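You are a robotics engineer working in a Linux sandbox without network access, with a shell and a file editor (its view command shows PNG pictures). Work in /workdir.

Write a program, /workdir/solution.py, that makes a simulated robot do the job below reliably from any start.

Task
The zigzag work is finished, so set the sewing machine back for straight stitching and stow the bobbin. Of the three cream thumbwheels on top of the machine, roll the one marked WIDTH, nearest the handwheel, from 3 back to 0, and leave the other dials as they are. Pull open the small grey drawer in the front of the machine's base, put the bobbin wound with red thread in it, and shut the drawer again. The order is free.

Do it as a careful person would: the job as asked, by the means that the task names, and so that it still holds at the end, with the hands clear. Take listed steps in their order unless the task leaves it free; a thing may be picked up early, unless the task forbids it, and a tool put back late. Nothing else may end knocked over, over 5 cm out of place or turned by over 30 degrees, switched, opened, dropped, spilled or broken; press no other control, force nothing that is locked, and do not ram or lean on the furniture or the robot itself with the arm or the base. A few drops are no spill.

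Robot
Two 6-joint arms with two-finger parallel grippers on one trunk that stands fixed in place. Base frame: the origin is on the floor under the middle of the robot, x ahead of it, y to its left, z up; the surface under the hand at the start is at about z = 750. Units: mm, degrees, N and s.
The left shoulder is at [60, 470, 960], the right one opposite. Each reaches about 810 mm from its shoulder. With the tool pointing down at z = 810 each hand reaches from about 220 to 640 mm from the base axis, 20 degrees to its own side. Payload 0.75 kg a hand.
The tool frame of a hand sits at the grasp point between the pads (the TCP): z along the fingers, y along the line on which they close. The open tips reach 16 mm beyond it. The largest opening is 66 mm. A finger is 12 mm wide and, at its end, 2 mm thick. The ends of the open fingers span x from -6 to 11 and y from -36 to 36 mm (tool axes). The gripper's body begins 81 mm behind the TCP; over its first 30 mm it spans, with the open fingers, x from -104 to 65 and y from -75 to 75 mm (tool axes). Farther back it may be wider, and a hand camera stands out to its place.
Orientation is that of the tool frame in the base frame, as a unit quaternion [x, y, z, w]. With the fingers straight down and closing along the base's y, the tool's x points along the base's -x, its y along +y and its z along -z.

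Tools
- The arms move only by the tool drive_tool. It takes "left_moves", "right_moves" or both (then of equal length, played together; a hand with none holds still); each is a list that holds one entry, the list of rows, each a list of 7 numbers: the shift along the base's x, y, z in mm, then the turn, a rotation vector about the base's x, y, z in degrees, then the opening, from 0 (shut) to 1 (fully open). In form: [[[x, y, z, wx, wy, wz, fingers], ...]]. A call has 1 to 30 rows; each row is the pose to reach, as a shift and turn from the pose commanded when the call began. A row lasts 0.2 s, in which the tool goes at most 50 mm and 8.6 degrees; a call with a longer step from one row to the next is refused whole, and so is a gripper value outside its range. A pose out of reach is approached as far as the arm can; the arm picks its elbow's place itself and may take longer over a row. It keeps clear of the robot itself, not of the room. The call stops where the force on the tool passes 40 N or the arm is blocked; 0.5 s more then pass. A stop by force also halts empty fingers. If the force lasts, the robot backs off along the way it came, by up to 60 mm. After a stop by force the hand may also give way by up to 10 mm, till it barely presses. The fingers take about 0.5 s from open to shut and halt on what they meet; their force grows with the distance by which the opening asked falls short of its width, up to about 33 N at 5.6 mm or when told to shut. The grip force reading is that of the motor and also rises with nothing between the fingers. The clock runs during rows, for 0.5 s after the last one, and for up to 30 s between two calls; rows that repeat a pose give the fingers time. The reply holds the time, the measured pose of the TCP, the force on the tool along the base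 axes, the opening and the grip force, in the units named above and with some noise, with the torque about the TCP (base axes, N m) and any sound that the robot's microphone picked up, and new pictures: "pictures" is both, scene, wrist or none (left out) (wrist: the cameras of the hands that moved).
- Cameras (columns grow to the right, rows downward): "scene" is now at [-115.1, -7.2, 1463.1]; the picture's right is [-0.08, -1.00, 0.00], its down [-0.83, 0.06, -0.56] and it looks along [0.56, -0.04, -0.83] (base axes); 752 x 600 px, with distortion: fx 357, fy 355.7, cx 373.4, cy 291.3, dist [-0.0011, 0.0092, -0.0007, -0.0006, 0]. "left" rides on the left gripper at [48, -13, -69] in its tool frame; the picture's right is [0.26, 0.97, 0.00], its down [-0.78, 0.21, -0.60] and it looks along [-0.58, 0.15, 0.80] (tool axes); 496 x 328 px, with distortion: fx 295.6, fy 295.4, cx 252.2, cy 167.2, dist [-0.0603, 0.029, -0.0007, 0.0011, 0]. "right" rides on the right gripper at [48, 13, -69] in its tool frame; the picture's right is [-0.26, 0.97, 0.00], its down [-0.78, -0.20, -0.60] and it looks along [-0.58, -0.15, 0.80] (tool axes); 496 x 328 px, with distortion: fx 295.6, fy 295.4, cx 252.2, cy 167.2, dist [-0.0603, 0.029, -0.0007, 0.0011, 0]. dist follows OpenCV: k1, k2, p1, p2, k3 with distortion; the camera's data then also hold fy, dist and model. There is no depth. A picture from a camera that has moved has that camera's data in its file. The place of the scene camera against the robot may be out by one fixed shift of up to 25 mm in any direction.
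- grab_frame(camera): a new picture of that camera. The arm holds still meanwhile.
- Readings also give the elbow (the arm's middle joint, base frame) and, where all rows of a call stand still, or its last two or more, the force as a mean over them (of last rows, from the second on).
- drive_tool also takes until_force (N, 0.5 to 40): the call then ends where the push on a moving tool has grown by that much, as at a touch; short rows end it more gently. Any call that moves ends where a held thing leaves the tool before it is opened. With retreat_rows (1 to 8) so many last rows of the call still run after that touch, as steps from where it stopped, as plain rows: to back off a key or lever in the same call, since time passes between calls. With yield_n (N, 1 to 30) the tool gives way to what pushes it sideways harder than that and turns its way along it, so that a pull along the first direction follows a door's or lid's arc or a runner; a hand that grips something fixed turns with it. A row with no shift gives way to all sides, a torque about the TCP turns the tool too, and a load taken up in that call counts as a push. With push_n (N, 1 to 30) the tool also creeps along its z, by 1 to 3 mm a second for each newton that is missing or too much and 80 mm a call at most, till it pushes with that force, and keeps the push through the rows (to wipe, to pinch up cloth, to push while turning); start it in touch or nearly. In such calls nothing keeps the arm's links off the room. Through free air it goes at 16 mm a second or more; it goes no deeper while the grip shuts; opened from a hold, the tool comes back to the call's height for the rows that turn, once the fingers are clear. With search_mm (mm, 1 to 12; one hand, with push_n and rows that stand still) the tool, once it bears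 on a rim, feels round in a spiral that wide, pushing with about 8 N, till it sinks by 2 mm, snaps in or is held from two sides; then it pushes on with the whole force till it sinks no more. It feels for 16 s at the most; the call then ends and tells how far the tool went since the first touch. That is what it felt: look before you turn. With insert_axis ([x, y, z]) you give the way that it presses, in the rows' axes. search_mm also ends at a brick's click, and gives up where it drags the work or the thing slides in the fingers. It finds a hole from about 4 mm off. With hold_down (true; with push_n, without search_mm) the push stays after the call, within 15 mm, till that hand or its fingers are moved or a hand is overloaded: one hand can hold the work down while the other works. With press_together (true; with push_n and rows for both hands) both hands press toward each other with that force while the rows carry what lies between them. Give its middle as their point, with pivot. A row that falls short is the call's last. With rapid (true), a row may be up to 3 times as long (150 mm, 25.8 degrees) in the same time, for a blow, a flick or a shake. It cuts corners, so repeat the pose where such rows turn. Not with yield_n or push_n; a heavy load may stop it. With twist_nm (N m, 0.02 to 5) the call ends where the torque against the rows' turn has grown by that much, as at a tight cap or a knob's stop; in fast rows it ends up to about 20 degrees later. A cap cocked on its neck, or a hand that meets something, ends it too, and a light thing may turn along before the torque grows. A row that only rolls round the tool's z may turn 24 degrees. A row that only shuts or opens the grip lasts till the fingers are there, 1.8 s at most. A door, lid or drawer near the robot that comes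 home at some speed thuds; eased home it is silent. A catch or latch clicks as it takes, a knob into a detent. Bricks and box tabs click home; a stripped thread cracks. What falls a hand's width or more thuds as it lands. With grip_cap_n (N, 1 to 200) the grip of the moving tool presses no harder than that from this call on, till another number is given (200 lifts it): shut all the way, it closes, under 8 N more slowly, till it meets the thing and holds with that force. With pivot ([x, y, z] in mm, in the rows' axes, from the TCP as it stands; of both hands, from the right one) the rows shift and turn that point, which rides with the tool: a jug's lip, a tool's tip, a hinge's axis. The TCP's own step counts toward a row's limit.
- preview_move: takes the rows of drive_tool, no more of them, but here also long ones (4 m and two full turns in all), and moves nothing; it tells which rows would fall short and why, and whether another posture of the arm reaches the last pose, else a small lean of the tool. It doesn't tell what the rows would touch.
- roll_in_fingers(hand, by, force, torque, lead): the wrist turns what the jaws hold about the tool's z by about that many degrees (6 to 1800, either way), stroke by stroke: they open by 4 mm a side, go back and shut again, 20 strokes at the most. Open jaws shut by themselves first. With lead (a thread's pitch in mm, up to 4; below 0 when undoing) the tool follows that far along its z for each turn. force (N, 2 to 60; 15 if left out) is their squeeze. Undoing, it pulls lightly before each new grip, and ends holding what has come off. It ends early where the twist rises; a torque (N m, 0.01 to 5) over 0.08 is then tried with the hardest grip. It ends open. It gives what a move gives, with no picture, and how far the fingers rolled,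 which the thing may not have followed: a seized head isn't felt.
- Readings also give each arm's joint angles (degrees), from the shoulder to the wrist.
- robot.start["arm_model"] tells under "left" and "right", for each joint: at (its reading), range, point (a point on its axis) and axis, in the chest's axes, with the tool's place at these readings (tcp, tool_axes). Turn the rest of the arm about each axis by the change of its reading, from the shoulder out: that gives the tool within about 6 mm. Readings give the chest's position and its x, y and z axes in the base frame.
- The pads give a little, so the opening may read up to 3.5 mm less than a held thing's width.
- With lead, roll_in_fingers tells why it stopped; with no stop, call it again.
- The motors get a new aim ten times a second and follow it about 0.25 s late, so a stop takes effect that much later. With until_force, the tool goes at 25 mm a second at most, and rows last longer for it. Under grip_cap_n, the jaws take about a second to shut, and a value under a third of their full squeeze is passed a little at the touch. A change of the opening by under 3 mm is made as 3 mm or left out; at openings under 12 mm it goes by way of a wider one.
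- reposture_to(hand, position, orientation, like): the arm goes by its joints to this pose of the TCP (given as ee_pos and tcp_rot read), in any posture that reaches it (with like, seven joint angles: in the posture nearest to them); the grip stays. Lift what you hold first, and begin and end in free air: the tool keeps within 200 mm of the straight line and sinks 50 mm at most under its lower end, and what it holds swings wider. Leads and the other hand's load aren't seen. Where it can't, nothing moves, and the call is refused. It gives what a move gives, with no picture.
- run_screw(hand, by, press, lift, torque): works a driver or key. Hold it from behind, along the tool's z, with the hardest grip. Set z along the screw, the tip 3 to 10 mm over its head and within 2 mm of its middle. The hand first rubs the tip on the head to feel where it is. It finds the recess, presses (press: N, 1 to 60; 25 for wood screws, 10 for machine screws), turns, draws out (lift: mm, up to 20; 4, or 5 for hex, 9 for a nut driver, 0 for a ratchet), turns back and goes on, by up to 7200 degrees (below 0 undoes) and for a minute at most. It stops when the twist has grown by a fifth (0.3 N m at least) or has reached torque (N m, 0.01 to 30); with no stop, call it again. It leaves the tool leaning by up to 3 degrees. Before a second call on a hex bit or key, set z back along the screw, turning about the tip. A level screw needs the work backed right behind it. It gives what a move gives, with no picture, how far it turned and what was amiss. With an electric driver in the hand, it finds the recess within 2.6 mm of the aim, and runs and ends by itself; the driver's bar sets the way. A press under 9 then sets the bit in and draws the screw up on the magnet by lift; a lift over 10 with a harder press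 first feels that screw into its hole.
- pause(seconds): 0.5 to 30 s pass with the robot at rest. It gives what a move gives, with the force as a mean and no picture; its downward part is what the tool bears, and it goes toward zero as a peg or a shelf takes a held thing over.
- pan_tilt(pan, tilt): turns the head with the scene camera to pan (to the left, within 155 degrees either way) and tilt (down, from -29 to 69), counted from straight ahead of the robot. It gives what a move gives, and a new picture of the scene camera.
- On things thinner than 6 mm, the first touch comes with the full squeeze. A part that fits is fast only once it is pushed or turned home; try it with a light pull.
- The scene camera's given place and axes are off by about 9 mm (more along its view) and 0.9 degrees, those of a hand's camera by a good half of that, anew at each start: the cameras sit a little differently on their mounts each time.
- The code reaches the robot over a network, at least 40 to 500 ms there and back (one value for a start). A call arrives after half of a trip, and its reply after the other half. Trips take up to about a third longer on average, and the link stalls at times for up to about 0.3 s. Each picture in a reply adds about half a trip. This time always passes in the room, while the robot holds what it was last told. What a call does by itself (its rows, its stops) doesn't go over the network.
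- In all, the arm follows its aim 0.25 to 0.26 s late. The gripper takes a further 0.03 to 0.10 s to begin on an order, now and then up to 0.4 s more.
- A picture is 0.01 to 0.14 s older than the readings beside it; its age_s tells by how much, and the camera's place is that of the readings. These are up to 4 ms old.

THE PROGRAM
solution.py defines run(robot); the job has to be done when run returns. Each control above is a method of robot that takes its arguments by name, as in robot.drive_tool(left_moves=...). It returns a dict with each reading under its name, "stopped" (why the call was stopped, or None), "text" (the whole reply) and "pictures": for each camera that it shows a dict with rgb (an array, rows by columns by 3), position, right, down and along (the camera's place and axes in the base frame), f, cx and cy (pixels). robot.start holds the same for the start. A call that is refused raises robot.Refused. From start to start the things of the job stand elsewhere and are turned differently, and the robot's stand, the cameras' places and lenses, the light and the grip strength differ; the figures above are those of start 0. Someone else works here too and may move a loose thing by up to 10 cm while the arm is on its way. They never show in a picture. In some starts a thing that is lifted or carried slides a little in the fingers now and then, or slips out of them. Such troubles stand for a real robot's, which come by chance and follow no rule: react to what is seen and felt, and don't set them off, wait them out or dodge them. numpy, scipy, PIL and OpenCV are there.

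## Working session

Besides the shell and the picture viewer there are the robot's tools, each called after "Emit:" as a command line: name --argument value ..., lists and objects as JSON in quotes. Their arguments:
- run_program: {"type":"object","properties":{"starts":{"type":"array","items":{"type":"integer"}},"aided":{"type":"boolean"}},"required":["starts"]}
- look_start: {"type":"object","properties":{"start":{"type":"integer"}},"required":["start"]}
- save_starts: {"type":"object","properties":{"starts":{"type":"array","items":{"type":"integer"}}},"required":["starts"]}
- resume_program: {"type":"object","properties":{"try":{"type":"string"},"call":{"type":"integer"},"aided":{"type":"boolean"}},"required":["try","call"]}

Start 0 reads:
t: 0.0
left_ee_pos: [300.7, 470.5, 1157.6]
left_tcp_rot: [0.001, 1.0, 0.0, -0.005]
left_wrist_force: [-0.1, 0.1, 0.5]
left_torque: [0.02, 0.06, -0.01]
left_opening: 65.9
left_finger_force: 0.1
left_joint angles: [-0.1, -19.2, 0.0, 90.9, 0.0, 108.8, -0.2]
left_elbow: [18.1, 470.2, 1262.9]
right_ee_pos: [300.6, -470.6, 1158.3]
right_tcp_rot: [-0.001, 1.0, -0.001, -0.003]
right_wrist_force: [-0.3, -0.1, -0.4]
right_torque: [-0.05, -0.01, 0.0]
right_opening: 65.9
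right_finger_force: 0.1
right_joint angles: [0.0, -19.2, 0.0, 90.7, -0.1, 108.9, -0.3]
right_elbow: [17.0, -469.8, 1263.1]
chest position: [-0.1, -0.1, 959.9]
chest axes: [[1.0, 0.0, 0.0], [0.0, 1.0, 0.0], [0.0, 0.0, 1.0]]
head pan, tilt: [-4.5, 56.0]
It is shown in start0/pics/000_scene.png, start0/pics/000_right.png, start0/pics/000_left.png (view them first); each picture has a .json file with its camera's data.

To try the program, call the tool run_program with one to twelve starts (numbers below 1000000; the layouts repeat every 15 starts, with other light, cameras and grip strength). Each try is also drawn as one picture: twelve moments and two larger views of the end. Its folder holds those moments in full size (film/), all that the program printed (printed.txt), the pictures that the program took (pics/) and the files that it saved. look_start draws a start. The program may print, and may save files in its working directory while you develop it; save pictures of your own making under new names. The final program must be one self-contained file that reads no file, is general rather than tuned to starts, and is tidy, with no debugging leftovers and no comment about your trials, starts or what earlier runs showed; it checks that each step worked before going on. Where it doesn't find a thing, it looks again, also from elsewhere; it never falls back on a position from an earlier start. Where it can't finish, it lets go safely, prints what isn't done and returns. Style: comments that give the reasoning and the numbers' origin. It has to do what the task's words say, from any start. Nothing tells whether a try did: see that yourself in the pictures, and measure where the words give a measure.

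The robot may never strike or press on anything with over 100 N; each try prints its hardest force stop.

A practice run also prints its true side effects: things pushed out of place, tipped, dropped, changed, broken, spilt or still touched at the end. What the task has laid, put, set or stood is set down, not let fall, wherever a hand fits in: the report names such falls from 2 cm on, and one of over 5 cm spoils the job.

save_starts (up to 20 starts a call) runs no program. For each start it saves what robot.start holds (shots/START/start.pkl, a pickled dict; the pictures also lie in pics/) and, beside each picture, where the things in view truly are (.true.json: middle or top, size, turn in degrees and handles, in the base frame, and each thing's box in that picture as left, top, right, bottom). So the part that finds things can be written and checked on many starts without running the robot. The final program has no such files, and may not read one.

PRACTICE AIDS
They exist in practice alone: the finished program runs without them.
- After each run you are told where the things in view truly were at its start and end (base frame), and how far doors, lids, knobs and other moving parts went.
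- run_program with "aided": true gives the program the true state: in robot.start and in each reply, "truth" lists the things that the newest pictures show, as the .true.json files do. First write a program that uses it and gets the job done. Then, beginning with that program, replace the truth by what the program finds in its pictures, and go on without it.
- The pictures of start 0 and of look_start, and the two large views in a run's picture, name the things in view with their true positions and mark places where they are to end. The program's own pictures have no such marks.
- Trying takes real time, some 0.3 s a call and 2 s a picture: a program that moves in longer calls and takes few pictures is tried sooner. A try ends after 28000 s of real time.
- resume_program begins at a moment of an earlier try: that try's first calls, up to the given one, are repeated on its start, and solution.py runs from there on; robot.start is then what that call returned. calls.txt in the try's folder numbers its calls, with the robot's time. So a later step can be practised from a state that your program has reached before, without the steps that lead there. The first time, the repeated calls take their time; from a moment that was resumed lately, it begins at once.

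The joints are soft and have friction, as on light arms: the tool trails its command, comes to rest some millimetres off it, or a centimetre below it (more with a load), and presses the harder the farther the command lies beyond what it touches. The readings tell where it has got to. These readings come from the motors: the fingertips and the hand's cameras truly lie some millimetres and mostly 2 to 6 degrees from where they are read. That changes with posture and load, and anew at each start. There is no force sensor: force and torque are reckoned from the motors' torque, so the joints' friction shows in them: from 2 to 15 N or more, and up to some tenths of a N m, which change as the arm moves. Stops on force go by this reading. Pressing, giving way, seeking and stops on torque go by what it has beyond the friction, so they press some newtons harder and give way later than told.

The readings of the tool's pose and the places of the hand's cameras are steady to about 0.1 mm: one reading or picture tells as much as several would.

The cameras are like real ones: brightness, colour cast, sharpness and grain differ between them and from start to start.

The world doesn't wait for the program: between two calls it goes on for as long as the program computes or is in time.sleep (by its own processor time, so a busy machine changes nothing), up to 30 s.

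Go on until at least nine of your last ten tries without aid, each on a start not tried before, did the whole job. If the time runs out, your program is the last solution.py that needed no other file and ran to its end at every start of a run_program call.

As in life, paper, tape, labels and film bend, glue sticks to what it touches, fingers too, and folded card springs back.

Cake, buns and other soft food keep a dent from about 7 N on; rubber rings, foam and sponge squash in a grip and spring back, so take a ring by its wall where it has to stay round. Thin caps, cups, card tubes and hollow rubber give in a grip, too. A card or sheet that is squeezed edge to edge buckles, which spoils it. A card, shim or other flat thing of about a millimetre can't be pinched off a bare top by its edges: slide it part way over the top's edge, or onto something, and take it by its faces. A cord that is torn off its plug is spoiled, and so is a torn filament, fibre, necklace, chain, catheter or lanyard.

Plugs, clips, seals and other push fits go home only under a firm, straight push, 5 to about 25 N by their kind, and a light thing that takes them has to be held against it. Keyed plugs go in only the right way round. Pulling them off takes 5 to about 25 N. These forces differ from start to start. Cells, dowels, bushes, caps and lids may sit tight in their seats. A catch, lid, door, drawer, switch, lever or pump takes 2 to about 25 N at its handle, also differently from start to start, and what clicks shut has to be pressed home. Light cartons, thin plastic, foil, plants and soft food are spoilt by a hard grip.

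```bash
cd /workdir; ls -laR . | head -50; cat start0/pics/*.json | head -200; nproc; free -g; python3 -c "import cv2, scipy, numpy; print(cv2.__version__, scipy.__version__, numpy.__version__)"; python3 --version
```

```text
.:
total 16
drwxr-xr-x  4 agent agent 4096 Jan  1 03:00 .
drwxr-xr-x 22 root  root  4096 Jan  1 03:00 ..
drwxr-xr-x  2 agent agent 4096 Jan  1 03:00 pics
drwxr-xr-x  3 agent agent 4096 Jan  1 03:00 start0

./pics:
total 8
drwxr-xr-x 2 agent agent 4096 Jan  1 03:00 .
drwxr-xr-x 4 agent agent 4096 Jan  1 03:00 ..

./start0:
total 12
drwxr-xr-x 3 agent agent 4096 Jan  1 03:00 .
drwxr-xr-x 4 agent agent 4096 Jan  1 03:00 ..
drwxr-xr-x 2 agent agent 4096 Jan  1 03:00 pics

./start0/pics:
total 1052
drwxr-xr-x 2 agent agent   4096 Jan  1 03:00 .
drwxr-xr-x 3 agent agent   4096 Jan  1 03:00 ..
-rw-r--r-- 1 agent agent    273 Jan  1  1970 000_left.json
-rw-r--r-- 1 agent agent 217414 Jan  1  1970 000_left.png
-rw-r--r-- 1 agent agent    277 Jan  1  1970 000_right.json
-rw-r--r-- 1 agent agent 218762 Jan  1  1970 000_right.png
-rw-r--r-- 1 agent agent    277 Jan  1  1970 000_scene.json
-rw-r--r-- 1 agent agent 611625 Jan  1  1970 000_scene.png
{"position": [254.5, 458.7, 1226.3], "right": [-0.2554, 0.9668, 0.0023], "down": [0.7811, 0.205, 0.5897], "along": [0.5697, 0.1525, -0.8076], "f": 295.6, "cx": 252.2, "cy": 167.2, "fy": 295.4, "dist": [-0.0603, 0.029, -0.0007, 0.0011, 0], "model": "radial", "age_s": 0.041}{"position": [252.1, -458.6, 1228.1], "right": [0.2531, 0.9675, -0.0044], "down": [0.7803, -0.2015, 0.5921], "along": [0.5719, -0.1532, -0.8059], "f": 295.6, "cx": 252.2, "cy": 167.2, "fy": 295.4, "dist": [-0.0603, 0.029, -0.0007, 0.0011, 0], "model": "radial", "age_s": 0.043}{"position": [-115.1, -7.2, 1463.1], "right": [-0.0781, -0.9969, 0.0], "down":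 [-0.8264, 0.0647, -0.5594], "along": [0.5577, -0.0437, -0.8289], "f": 357.0, "cx": 373.4, "cy": 291.3, "fy": 355.7, "dist": [-0.0011, 0.0092, -0.0007, -0.0006, 0], "model": "radial", "age_s": 0.029}2
               total        used        free      shared  buff/cache   available
Mem:               3           0           3           0           0           3
Swap:              0           0           0
4.12.0 1.16.1 2.3.5
Python 3.13.15
```

View /workdir/start0/pics/000_scene.png

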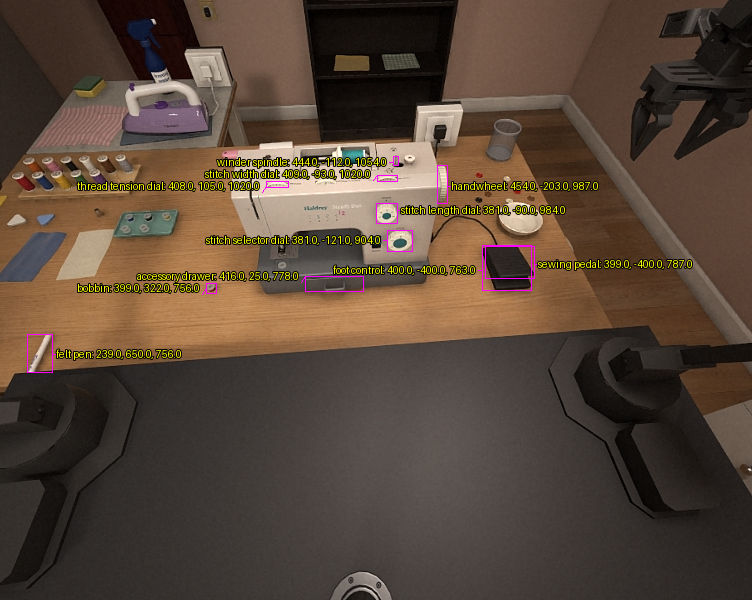

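View /workdir/start0/pics/000_right.png

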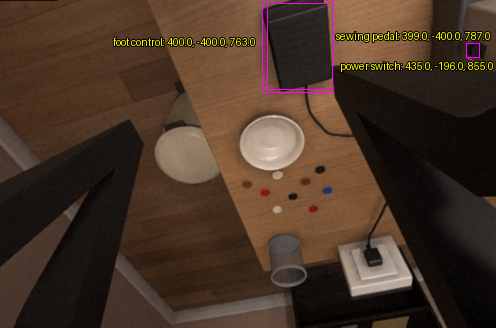

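View /workdir/start0/pics/000_left.png

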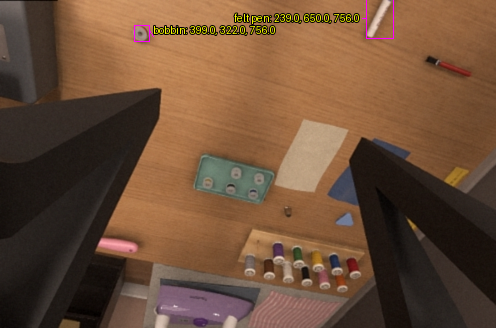

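Emit:
save_starts --starts '[0,1,2,3,4,5,6,7,8,9,10,11,12,13,14]'

```text
shots/0: start.pkl, pics/000_scene.true.json, pics/000_right.true.json, pics/000_left.true.json
shots/1: start.pkl, pics/000_scene.true.json, pics/000_right.true.json, pics/000_left.true.json
shots/2: start.pkl, pics/000_scene.true.json, pics/000_right.true.json, pics/000_left.true.json
shots/3: start.pkl, pics/000_scene.true.json, pics/000_right.true.json, pics/000_left.true.json
shots/4: start.pkl, pics/000_scene.true.json, pics/000_right.true.json, pics/000_left.true.json
shots/5: start.pkl, pics/000_scene.true.json, pics/000_right.true.json, pics/000_left.true.json
shots/6: start.pkl, pics/000_scene.true.json, pics/000_right.true.json, pics/000_left.true.json
shots/7: start.pkl, pics/000_scene.true.json, pics/000_right.true.json, pics/000_left.true.json
shots/8: start.pkl, pics/000_scene.true.json, pics/000_right.true.json, pics/000_left.true.json
shots/9: start.pkl, pics/000_scene.true.json, pics/000_right.true.json, pics/000_left.true.json
shots/10: start.pkl, pics/000_scene.true.json, pics/000_right.true.json, pics/000_left.true.json
shots/11: start.pkl, pics/000_scene.true.json, pics/000_right.true.json, pics/000_left.true.json
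shots/12: start.pkl, pics/000_scene.true.json, pics/000_right.true.json, pics/000_left.true.json
shots/13: start.pkl, pics/000_scene.true.json, pics/000_right.true.json, pics/000_left.true.json
shots/14: start.pkl, pics/000_scene.true.json, pics/000_right.true.json, pics/000_left.true.json
```

```bash
cd /workdir; ls shots/0 shots/0/pics; cat shots/0/pics/000_scene.true.json; echo; python3 -c "
import pickle
s=pickle.load(open('shots/0/start.pkl','rb'))
for k,v in s.items():
    if k=='pictures':
        for c,p in v.items(): print(c,{a:(b if a!='rgb' else b.shape) for a,b in p.items()})
    else: print(k,repr(v))
"
```

```text
shots/0:
pics
start.pkl

shots/0/pics:
000_left.json
000_left.png
000_left.true.json
000_right.json
000_right.png
000_right.true.json
000_scene.json
000_scene.png
000_scene.true.json
{"time_s": 0.0, "things": [{"name": "stitch width dial", "centre": [409.0, -93.0, 1020.0], "handles": [[409.0, -103.0, 1044.0]], "moves": "turns", "axis": [1.0, 0.0, 0.0], "pivot": [411.0, -93.0, 1019.0], "now": 43.8, "shut_open": [0.0, 88.0], "box": [377, 175, 397, 181]}, {"name": "accessory drawer", "centre": [416.0, 25.0, 778.0], "handles": [[348.0, 25.0, 789.0]], "moves": "slides", "axis": [-1.0, 0.0, 0.0], "now": 0.0, "shut_open": [0.0, 95.0], "box": [305, 276, 363, 291]}, {"name": "bobbin", "centre": [399.0, 322.0, 756.0], "size": [20.0, 20.0, 12.0], "yaw": 144.0, "tilt": 0, "foot_top_z": [750.0, 762.0], "box": [206, 283, 216, 293]}, {"name": "handwheel", "centre": [454.0, -203.0, 987.0], "handles": [[454.0, -204.0, 987.0]], "moves": "turns", "axis": [0.0, -1.0, 0.0], "pivot": [454.0, -201.0, 987.0], "now": -0.0, "shut_open": [0.0, 360.0], "box": [437, 165, 447, 203]}, {"name": "sewing pedal", "centre": [399.0, -400.0, 787.0], "moves": "turns", "axis": [0.0, -1.0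, 0.0], "pivot": [456.0, -400.0, 771.0], "now": -0.0, "shut_open": [0.0, 12.0], "box": [485, 246, 534, 278]}, {"name": "winder spindle", "centre": [444.0, -112.0, 1054.0], "moves": "turns", "axis": [0.0, 0.0, 1.0], "pivot": [444.0, -112.0, 1045.0], "now": 0.0, "shut_open": [0.0, 360.0], "box": [393, 156, 398, 165]}, {"name": "thread tension dial", "centre": [408.0, 105.0, 1020.0], "handles": [[408.0, 111.0, 1045.0]], "moves": "turns", "axis": [1.0, 0.0, 0.0], "pivot": [411.0, 105.0, 1019.0], "now": 41.1, "shut_open": [0.0, 110.0], "box": [266, 181, 288, 187]}, {"name": "foot control", "centre": [400.0, -400.0, 763.0], "size": [88.0, 130.0, 26.0], "yaw": -90.0, "tilt": 0, "foot_top_z": [750.0, 776.0], "box": [482, 245, 531, 290]}, {"name": "stitch length dial", "centre": [381.0, -90.0, 984.0], "handles": [[380.0, -90.0, 984.0]], "moves": "turns", "axis": [1.0, 0.0, 0.0], "pivot": [388.0, -90.0, 984.0], "now": 100.0, "shut_open": [0.0, 200.0], "box": [376, 203, 397, 223]}, {"name": "power switch", "centre": [435.0, -196.0, 855.0], "moves": "slides", "axis": [0.0, 0.0, 1.0], "now": -0.0, "shut_open": [0.0, 9.0]}, {"name": "stitch selector dial", "centre": [381.0, -121.0, 904.0], "handles": [[380.0, -121.0, 904.0]], "moves": "turns", "axis": [1.0, 0.0, 0.0], "pivot": [388.0, -121.0, 904.0], "now": 60.0, "shut_open": [0.0, 180.0], "box": [387, 230, 412, 251]}, {"name": "felt pen", "centre": [239.0, 650.0, 756.0], "size": [11.0, 11.0, 122.0], "yaw": -90.0, "tilt": 90, "foot_top_z": [749.0, 763.0], "box": [27, 334, 52, 372]}]}
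stopped None
text 't: 0.0\nleft_ee_pos: [300.7, 470.5, 1157.6]\nleft_tcp_rot: [0.001, 1.0, 0.0, -0.005]\nleft_wrist_force: [-0.1, 0.1, 0.5]\nleft_torque: [0.02, 0.06, -0.01]\nleft_opening: 65.9\nleft_finger_force: 0.1\nleft_joint angles: [-0.1, -19.2, 0.0, 90.9, 0.0, 108.8, -0.2]\nleft_elbow: [18.1, 470.2, 1262.9]\nright_ee_pos: [300.6, -470.6, 1158.3]\nright_tcp_rot: [-0.001, 1.0, -0.001, -0.003]\nright_wrist_force: [-0.3, -0.1, -0.4]\nright_torque: [-0.05, -0.01, 0.0]\nright_opening: 65.9\nright_finger_force: 0.1\nright_joint angles: [0.0, -19.2, 0.0, 90.7, -0.1, 108.9, -0.3]\nright_elbow: [17.0, -469.8, 1263.1]\nchest position: [-0.1, -0.1, 959.9]\nchest axes: [[1.0, 0.0, 0.0], [0.0, 1.0, 0.0], [0.0, 0.0, 1.0]]\nhead pan, tilt: [-4.5, 56.0]'
t 0.0
left_ee_pos [300.7, 470.5, 1157.6]
left_tcp_rot [0.001, 1.0, 0.0, -0.005]
left_wrist_force [-0.1, 0.1, 0.5]
left_torque [0.02, 0.06, -0.01]
left_opening 65.9
left_finger_force 0.1
left_joint angles [-0.1, -19.2, 0.0, 90.9, 0.0, 108.8, -0.2]
left_elbow [18.1, 470.2, 1262.9]
right_ee_pos [300.6, -470.6, 1158.3]
right_tcp_rot [-0.001, 1.0, -0.001, -0.003]
right_wrist_force [-0.3, -0.1, -0.4]
right_torque [-0.05, -0.01, 0.0]
right_opening 65.9
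right_finger_force 0.1
right_joint angles [0.0, -19.2, 0.0, 90.7, -0.1, 108.9, -0.3]
right_elbow [17.0, -469.8, 1263.1]
chest position [-0.1, -0.1, 959.9]
chest axes [[1.0, 0.0, 0.0], [0.0, 1.0, 0.0], [0.0, 0.0, 1.0]]
head pan, tilt [-4.5, 56.0]
scene {'position': array([-115.1,   -7.2, 1463.1]), 'right': array([-0.0781, -0.9969,  0.    ]), 'down': array([-0.8264,  0.0647, -0.5594]), 'along': array([ 0.5577, -0.0437, -0.8289]), 'f': 357.0, 'cx': 373.4, 'cy': 291.3, 'fy': 355.7, 'dist': array([-0.0011,  0.0092, -0.0007, -0.0006,  0.    ]), 'model': 'radial', 'age_s': 0.029, 'rgb': (600, 752, 3)}
right {'position': array([ 252.1, -458.6, 1228.1]), 'right': array([ 0.2531,  0.9675, -0.0044]), 'down': array([ 0.7803, -0.2015,  0.5921]), 'along': array([ 0.5719, -0.1532, -0.8059]), 'f': 295.6, 'cx': 252.2, 'cy': 167.2, 'fy': 295.4, 'dist': array([-0.0603,  0.029 , -0.0007,  0.0011,  0.    ]), 'model': 'radial', 'age_s': 0.043, 'rgb': (328, 496, 3)}
left {'position': array([ 254.5,  458.7, 1226.3]), 'right': array([-0.2554,  0.9668,  0.0023]), 'down': array([0.7811, 0.205 , 0.5897]), 'along': array([ 0.5697,  0.1525, -0.8076]), 'f': 295.6, 'cx': 252.2, 'cy': 167.2, 'fy': 295.4, 'dist': array([-0.0603,  0.029 , -0.0007,  0.0011,  0.    ]), 'model': 'radial', 'age_s': 0.041, 'rgb': (328, 496, 3)}
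arm_model {'left': {'at': [-0.07, -19.18, 0.0, 90.85, -0.03, 108.85, -0.2], 'range': [[-175.0, 175.0], [-104.0, 70.0], [0.0, 0.0], [2.0, 178.0], [-175.0, 175.0], [-105.0, 126.0], [-175.0, 175.0]], 'point': [[60.0, 470.0, -48.0], [60.0, 470.0, 0.0], [60.0, 470.0, 0.0], [17.7, 469.9, 302.9], [207.5, 470.2, 365.8], [302.5, 470.3, 397.2], [301.5, 470.4, 292.5]], 'axis': [[0.0, 0.0, -1.0], [-0.0012, 1.0, 0.0], [0.0, 0.0, 0.0], [-0.0012, 1.0, 0.0], [-0.9493, -0.0012, -0.3144], [-0.0014, 1.0, 0.0005], [0.0091, -0.0005, 1.0]], 'slides': [False, False, False, False, False, False, False], 'tcp': [300.7, 470.4, 197.5], 'tool_axes': [[-1.0, 0.0013, 0.0083], [0.0013, 1.0, 0.0005], [-0.0083, 0.0005, -1.0]]}, 'right': {'at': [-0.03, -19.22, 0.0, 90.73, -0.14, 108.91, -0.25], 'range': [[-175.0, 175.0], [-104.0, 70.0], [0.0, 0.0], [2.0, 178.0], [-175.0, 175.0], [-105.0, 126.0], [-175.0, 175.0]], 'point': [[60.0, -470.0, -48.1], [60.0, -470.0, 0.0], [60.0, -470.0, 0.0], [17.5, -470.0, 302.9], [207.1, -470.1, 366.3], [302.0, -470.1, 398.0], [301.2, -470.4, 293.3]], 'axis': [[0.0, 0.0, 1.0], [0.0005, 1.0, 0.0], [0.0, 0.0, 0.0], [0.0005, 1.0, 0.0], [0.9484, -0.0004, 0.3172], [0.0012, 1.0, -0.0023], [-0.0072, -0.0023, -1.0]], 'slides': [False, False, False, False, False, False, False], 'tcp': [300.6, -470.6, 198.3], 'tool_axes': [[-1.0, -0.0024, 0.0064], [-0.0024, 1.0, -0.0023], [-0.0064, -0.0023, -1.0]]}}
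```

View /workdir/shots/0/pics/000_scene.png

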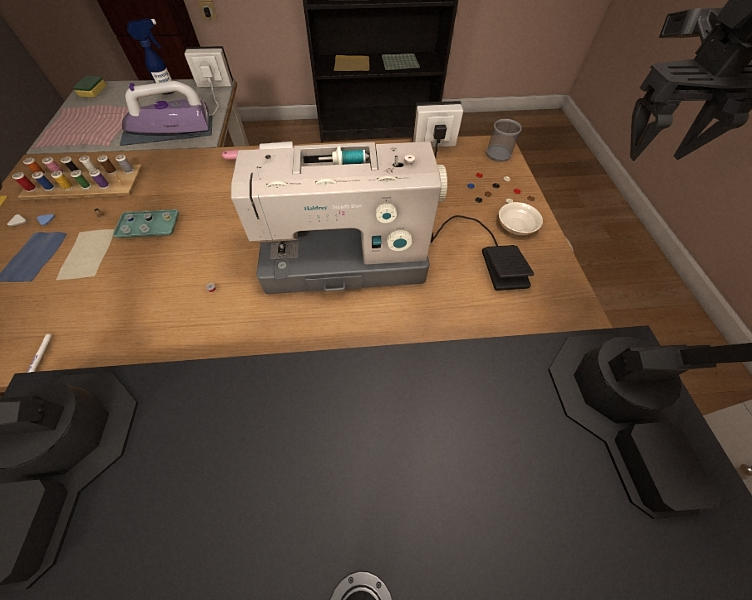

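```bash
cd /workdir; mkdir -p v; python3 -c "
import json,cv2,numpy as np,pickle
for s in range(15):
    t=json.load(open(f'shots/{s}/pics/000_scene.true.json'))['things']
    d={x['name']:x for x in t}
    st=pickle.load(open(f'shots/{s}/start.pkl','rb'))
    print(s,st['head pan, tilt'],st['scene']['position'] if 'scene' in st else st['pictures']['scene']['position'],st['pictures']['scene']['f'],st['pictures']['left']['f'],st['chest position'],st['left_ee_pos'])
    for n in ['stitch width dial','accessory drawer','bobbin']:
        x=d.get(n)
        if x: print('   ',n,{k:v for k,v in x.items() if k not in('name','box','moves')})
    print('    ',[x['name'] for x in t])
ims=[cv2.imread(f'shots/{s}/pics/000_scene.png') for s in range(15)]
for k in range(4):
    g=[ims[(4*k+i)%15] for i in range(4)]
    cv2.imwrite(f'v/m{k}.png',np.vstack([np.hstack(g[:2]),np.hstack(g[2:])]))
"
```

```text
0 [-4.5, 56.0] [-115.1   -7.2 1463.1] 357.0 295.6 [-0.1, -0.1, 959.9] [300.7, 470.5, 1157.6]
    stitch width dial {'centre': [409.0, -93.0, 1020.0], 'handles': [[409.0, -103.0, 1044.0]], 'axis': [1.0, 0.0, 0.0], 'pivot': [411.0, -93.0, 1019.0], 'now': 43.8, 'shut_open': [0.0, 88.0]}
    accessory drawer {'centre': [416.0, 25.0, 778.0], 'handles': [[348.0, 25.0, 789.0]], 'axis': [-1.0, 0.0, 0.0], 'now': 0.0, 'shut_open': [0.0, 95.0]}
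    bobbin {'centre': [399.0, 322.0, 756.0], 'size': [20.0, 20.0, 12.0], 'yaw': 144.0, 'tilt': 0, 'foot_top_z': [750.0, 762.0]}
     ['stitch width dial', 'accessory drawer', 'bobbin', 'handwheel', 'sewing pedal', 'winder spindle', 'thread tension dial', 'foot control', 'stitch length dial', 'power switch', 'stitch selector dial', 'felt pen']
1 [13.3, 40.4] [ -96.6   26.1 1491.1] 325.8 295.6 [-0.0, 0.0, 959.9] [300.5, 469.8, 1157.9]
    stitch width dial {'centre': [459.0, -93.0, 1020.0], 'handles': [[459.0, -103.0, 1044.0]], 'axis': [1.0, 0.0, 0.0], 'pivot': [461.0, -93.0, 1019.0], 'now': 43.8, 'shut_open': [0.0, 88.0]}
    accessory drawer {'centre': [466.0, 25.0, 778.0], 'handles': [[398.0, 25.0, 789.0]], 'axis': [-1.0, 0.0, 0.0], 'now': 0.0, 'shut_open': [0.0, 95.0]}
    bobbin {'centre': [435.0, 315.0, 756.0], 'size': [20.0, 20.0, 12.0], 'yaw': 24.0, 'tilt': 0, 'foot_top_z': [750.0, 762.0]}
     ['stitch width dial', 'accessory drawer', 'bobbin', 'handwheel', 'sewing pedal', 'winder spindle', 'thread tension dial', 'foot control', 'stitch length dial', 'felt pen', 'pen cap', 'stitch selector dial']
2 [9.6, 44.3] [ -99.6   18.1 1483.6] 367.0 295.6 [0.1, -0.1, 960.0] [254.8, 139.4, 1203.4]
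    stitch width dial {'centre': [459.0, -93.0, 1020.0], 'handles': [[459.0, -103.0, 1044.0]], 'axis': [1.0, 0.0, 0.0], 'pivot': [461.0, -93.0, 1019.0], 'now': 43.8, 'shut_open': [0.0, 88.0]}
    accessory drawer {'centre': [466.0, 25.0, 778.0], 'handles': [[398.0, 25.0, 789.0]], 'axis': [-1.0, 0.0, 0.0], 'now': 0.0, 'shut_open': [0.0, 95.0]}
    bobbin {'centre': [468.0, 368.0, 756.0], 'size': [20.0, 20.0, 12.0], 'yaw': -63.0, 'tilt': 0, 'foot_top_z': [750.0, 762.0]}
     ['stitch width dial', 'accessory drawer', 'bobbin', 'thread take-up lever', 'thread tension dial', 'needle position dial', 'spool cap', 'carrying handle', 'spool pin', 'stitch length dial', 'thread spool', 'winder spindle', 'handwheel', 'reverse lever', 'sewing pedal', 'sewing machine']
3 [-4.5, 42.3] [ -96.    -8.7 1487.5] 347.5 295.6 [-0.1, 0.1, 960.0] [300.3, 470.2, 1158.1]
    stitch width dial {'centre': [409.0, -93.0, 1020.0], 'handles': [[409.0, -103.0, 1044.0]], 'axis': [1.0, 0.0, 0.0], 'pivot': [411.0, -93.0, 1019.0], 'now': 43.8, 'shut_open': [0.0, 88.0]}
    accessory drawer {'centre': [416.0, 25.0, 778.0], 'handles': [[348.0, 25.0, 789.0]], 'axis': [-1.0, 0.0, 0.0], 'now': 0.0, 'shut_open': [0.0, 95.0]}
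    bobbin {'centre': [415.0, 309.0, 756.0], 'size': [20.0, 20.0, 12.0], 'yaw': -125.0, 'tilt': 0, 'foot_top_z': [750.0, 762.0]}
     ['stitch width dial', 'accessory drawer', 'bobbin', 'handwheel', 'sewing pedal', 'winder spindle', 'thread tension dial', 'foot control', 'stitch length dial', 'power switch', 'stitch selector dial', 'felt pen']
4 [4.3, 46.7] [-101.5    8.  1479.2] 364.1 295.6 [-0.1, 0.3, 960.0] [252.5, 143.5, 1203.6]
    stitch width dial {'centre': [459.0, -93.0, 1020.0], 'handles': [[459.0, -103.0, 1044.0]], 'axis': [1.0, 0.0, 0.0], 'pivot': [461.0, -93.0, 1019.0], 'now': 43.8, 'shut_open': [0.0, 88.0]}
    accessory drawer {'centre': [466.0, 25.0, 778.0], 'handles': [[398.0, 25.0, 789.0]], 'axis': [-1.0, 0.0, 0.0], 'now': 0.0, 'shut_open': [0.0, 95.0]}
    bobbin {'centre': [455.0, 368.0, 756.0], 'size': [20.0, 20.0, 12.0], 'yaw': 77.0, 'tilt': 0, 'foot_top_z': [750.0, 762.0]}
     ['stitch width dial', 'accessory drawer', 'bobbin', 'thread take-up lever', 'thread tension dial', 'needle position dial', 'spool cap', 'carrying handle', 'spool pin', 'stitch length dial', 'thread spool', 'winder spindle', 'handwheel', 'reverse lever', 'sewing pedal', 'sewing machine']
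5 [8.7, 42.6] [ -97.4   16.8 1486.9] 328.6 295.6 [0.0, -0.2, 960.0] [300.4, 470.5, 1158.0]
    stitch width dial {'centre': [459.0, -93.0, 1020.0], 'handles': [[459.0, -103.0, 1044.0]], 'axis': [1.0, 0.0, 0.0], 'pivot': [461.0, -93.0, 1019.0], 'now': 43.8, 'shut_open': [0.0, 88.0]}
    accessory drawer {'centre': [466.0, 25.0, 778.0], 'handles': [[398.0, 25.0, 789.0]], 'axis': [-1.0, 0.0, 0.0], 'now': 0.0, 'shut_open': [0.0, 95.0]}
    bobbin {'centre': [469.0, 392.0, 756.0], 'size': [20.0, 20.0, 12.0], 'yaw': 59.0, 'tilt': 0, 'foot_top_z': [750.0, 762.0]}
     ['stitch width dial', 'accessory drawer', 'bobbin', 'handwheel', 'sewing pedal', 'winder spindle', 'thread tension dial', 'foot control', 'stitch length dial', 'felt pen', 'pen cap', 'power switch', 'stitch selector dial']
6 [7.5, 41.5] [ -95.6   14.5 1489. ] 401.9 295.6 [-0.0, 0.0, 960.2] [300.2, 469.4, 1157.8]
    stitch width dial {'centre': [459.0, -93.0, 1020.0], 'handles': [[459.0, -103.0, 1044.0]], 'axis': [1.0, 0.0, 0.0], 'pivot': [461.0, -93.0, 1019.0], 'now': 43.8, 'shut_open': [0.0, 88.0]}
    accessory drawer {'centre': [466.0, 25.0, 778.0], 'handles': [[398.0, 25.0, 789.0]], 'axis': [-1.0, 0.0, 0.0], 'now': 0.0, 'shut_open': [0.0, 95.0]}
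    bobbin {'centre': [465.0, 388.0, 756.0], 'size': [20.0, 20.0, 12.0], 'yaw': -131.0, 'tilt': 0, 'foot_top_z': [750.0, 762.0]}
     ['stitch width dial', 'accessory drawer', 'bobbin', 'handwheel', 'sewing pedal', 'winder spindle', 'thread tension dial', 'foot control', 'stitch length dial', 'felt pen', 'pen cap', 'power switch']
7 [-3.9, 47.1] [-102.    -7.2 1478.3] 310.0 295.6 [-0.0, -0.0, 959.9] [252.2, 143.8, 1204.1]
    stitch width dial {'centre': [409.0, -93.0, 1020.0], 'handles': [[409.0, -103.0, 1044.0]], 'axis': [1.0, 0.0, 0.0], 'pivot': [411.0, -93.0, 1019.0], 'now': 43.8, 'shut_open': [0.0, 88.0]}
    accessory drawer {'centre': [416.0, 25.0, 778.0], 'handles': [[348.0, 25.0, 789.0]], 'axis': [-1.0, 0.0, 0.0], 'now': 0.0, 'shut_open': [0.0, 95.0]}
    bobbin {'centre': [405.0, 396.0, 756.0], 'size': [20.0, 20.0, 12.0], 'yaw': 180.0, 'tilt': 0, 'foot_top_z': [750.0, 762.0]}
     ['stitch width dial', 'accessory drawer', 'bobbin', 'thread take-up lever', 'thread tension dial', 'needle position dial', 'spool cap', 'carrying handle', 'spool pin', 'thread spool', 'stitch length dial', 'handwheel', 'winder spindle', 'reverse lever', 'sewing pedal', 'sewing machine']
8 [11.0, 43.6] [ -99.2   21.  1485.1] 354.3 295.6 [-0.2, -0.1, 960.0] [300.4, 469.6, 1158.1]
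    stitch width dial {'centre': [459.0, -193.0, 1020.0], 'handles': [[459.0, -203.0, 1044.0]], 'axis': [1.0, 0.0, 0.0], 'pivot': [461.0, -193.0, 1019.0], 'now': 43.8, 'shut_open': [0.0, 88.0]}
    accessory drawer {'centre': [466.0, -75.0, 778.0], 'handles': [[398.0, -75.0, 789.0]], 'axis': [-1.0, 0.0, 0.0], 'now': 0.0, 'shut_open': [0.0, 95.0]}
    bobbin {'centre': [453.0, 279.0, 756.0], 'size': [20.0, 20.0, 12.0], 'yaw': -11.0, 'tilt': 0, 'foot_top_z': [750.0, 762.0]}
     ['stitch width dial', 'accessory drawer', 'bobbin', 'needle position dial', 'stitch length dial', 'winder spindle', 'thread tension dial', 'spool pin', 'thread spool', 'spool cap', 'carrying handle', 'reverse lever', 'stitch selector dial', 'handwheel', 'sewing machine', 'felt pen']
9 [0.1, 56.2] [-1.1520e+02  1.0000e-01  1.4627e+03] 304.8 295.6 [-0.0, -0.1, 959.9] [300.4, 470.4, 1158.6]
    stitch width dial {'centre': [459.0, -93.0, 1020.0], 'handles': [[459.0, -103.0, 1044.0]], 'axis': [1.0, 0.0, 0.0], 'pivot': [461.0, -93.0, 1019.0], 'now': 43.8, 'shut_open': [0.0, 88.0]}
    accessory drawer {'centre': [466.0, 25.0, 778.0], 'handles': [[398.0, 25.0, 789.0]], 'axis': [-1.0, 0.0, 0.0], 'now': 0.0, 'shut_open': [0.0, 95.0]}
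    bobbin {'centre': [464.0, 364.0, 756.0], 'size': [20.0, 20.0, 12.0], 'yaw': -95.0, 'tilt': 0, 'foot_top_z': [750.0, 762.0]}
     ['stitch width dial', 'accessory drawer', 'bobbin', 'handwheel', 'sewing pedal', 'thread tension dial', 'winder spindle', 'foot control', 'stitch length dial', 'felt pen', 'pen cap']
10 [13.7, 57.4] [-119.7   21.4 1460.8] 314.3 295.6 [0.0, -0.2, 960.0] [300.4, 470.4, 1158.1]
    stitch width dial {'centre': [459.0, -93.0, 1020.0], 'handles': [[459.0, -103.0, 1044.0]], 'axis': [1.0, 0.0, 0.0], 'pivot': [461.0, -93.0, 1019.0], 'now': 43.8, 'shut_open': [0.0, 88.0]}
    accessory drawer {'centre': [466.0, 25.0, 778.0], 'handles': [[398.0, 25.0, 789.0]], 'axis': [-1.0, 0.0, 0.0], 'now': 0.0, 'shut_open': [0.0, 95.0]}
    bobbin {'centre': [450.0, 307.0, 756.0], 'size': [20.0, 20.0, 12.0], 'yaw': 165.0, 'tilt': 0, 'foot_top_z': [750.0, 762.0]}
     ['stitch width dial', 'accessory drawer', 'bobbin', 'handwheel', 'sewing pedal', 'winder spindle', 'thread tension dial', 'foot control', 'stitch length dial', 'felt pen', 'pen cap', 'power switch']
11 [-5.2, 50.8] [-107.3   -9.1 1471.8] 301.3 295.6 [0.0, 0.1, 960.1] [300.5, 469.9, 1158.5]
    stitch width dial {'centre': [459.0, -93.0, 1020.0], 'handles': [[459.0, -103.0, 1044.0]], 'axis': [1.0, 0.0, 0.0], 'pivot': [461.0, -93.0, 1019.0], 'now': 43.8, 'shut_open': [0.0, 88.0]}
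    accessory drawer {'centre': [466.0, 25.0, 778.0], 'handles': [[398.0, 25.0, 789.0]], 'axis': [-1.0, 0.0, 0.0], 'now': 0.0, 'shut_open': [0.0, 95.0]}
    bobbin {'centre': [466.0, 289.0, 756.0], 'size': [20.0, 20.0, 12.0], 'yaw': -120.0, 'tilt': 0, 'foot_top_z': [750.0, 762.0]}
     ['stitch width dial', 'accessory drawer', 'bobbin', 'handwheel', 'sewing pedal', 'winder spindle', 'thread tension dial', 'foot control', 'stitch length dial', 'felt pen', 'pen cap']
12 [1.7, 44.5] [ -98.4    3.1 1483.2] 370.8 295.6 [0.0, -0.1, 960.0] [300.3, 470.3, 1158.1]
    stitch width dial {'centre': [409.0, -93.0, 1020.0], 'handles': [[409.0, -103.0, 1044.0]], 'axis': [1.0, 0.0, 0.0], 'pivot': [411.0, -93.0, 1019.0], 'now': 43.8, 'shut_open': [0.0, 88.0]}
    accessory drawer {'centre': [416.0, 25.0, 778.0], 'handles': [[348.0, 25.0, 789.0]], 'axis': [-1.0, 0.0, 0.0], 'now': 0.0, 'shut_open': [0.0, 95.0]}
    bobbin {'centre': [405.0, 356.0, 756.0], 'size': [20.0, 20.0, 12.0], 'yaw': 93.0, 'tilt': 0, 'foot_top_z': [750.0, 762.0]}
     ['stitch width dial', 'accessory drawer', 'bobbin', 'handwheel', 'sewing pedal', 'winder spindle', 'thread tension dial', 'foot control', 'stitch length dial', 'stitch selector dial', 'felt pen']
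13 [11.9, 53.3] [-112.7   19.8 1467.5] 310.1 295.6 [0.0, 0.1, 959.9] [300.4, 470.7, 1158.0]
    stitch width dial {'centre': [459.0, -93.0, 1020.0], 'handles': [[459.0, -103.0, 1044.0]], 'axis': [1.0, 0.0, 0.0], 'pivot': [461.0, -93.0, 1019.0], 'now': 43.8, 'shut_open': [0.0, 88.0]}
    accessory drawer {'centre': [466.0, 25.0, 778.0], 'handles': [[398.0, 25.0, 789.0]], 'axis': [-1.0, 0.0, 0.0], 'now': 0.0, 'shut_open': [0.0, 95.0]}
    bobbin {'centre': [437.0, 276.0, 756.0], 'size': [20.0, 20.0, 12.0], 'yaw': 109.0, 'tilt': 0, 'foot_top_z': [750.0, 762.0]}
     ['stitch width dial', 'accessory drawer', 'bobbin', 'handwheel', 'sewing pedal', 'thread tension dial', 'winder spindle', 'foot control', 'felt pen', 'stitch length dial', 'pen cap']
14 [22.0, 43.5] [-105.1   41.1 1485.3] 369.3 295.6 [-0.1, -0.0, 959.9] [296.9, 193.5, 1203.9]
    stitch width dial {'centre': [409.0, -43.0, 1020.0], 'handles': [[409.0, -53.0, 1044.0]], 'axis': [1.0, 0.0, 0.0], 'pivot': [411.0, -43.0, 1019.0], 'now': 43.8, 'shut_open': [0.0, 88.0]}
    accessory drawer {'centre': [416.0, 75.0, 778.0], 'handles': [[348.0, 75.0, 789.0]], 'axis': [-1.0, 0.0, 0.0], 'now': 0.0, 'shut_open': [0.0, 95.0]}
    bobbin {'centre': [391.0, 367.0, 756.0], 'size': [20.0, 20.0, 12.0], 'yaw': -128.0, 'tilt': 0, 'foot_top_z': [750.0, 762.0]}
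     ['stitch width dial', 'accessory drawer', 'bobbin', 'thread take-up lever', 'thread tension dial', 'needle position dial', 'spool cap', 'carrying handle', 'spool pin', 'thread spool', 'winder spindle', 'stitch length dial', 'reverse lever', 'sewing machine', 'presser foot', 'handwheel']
```

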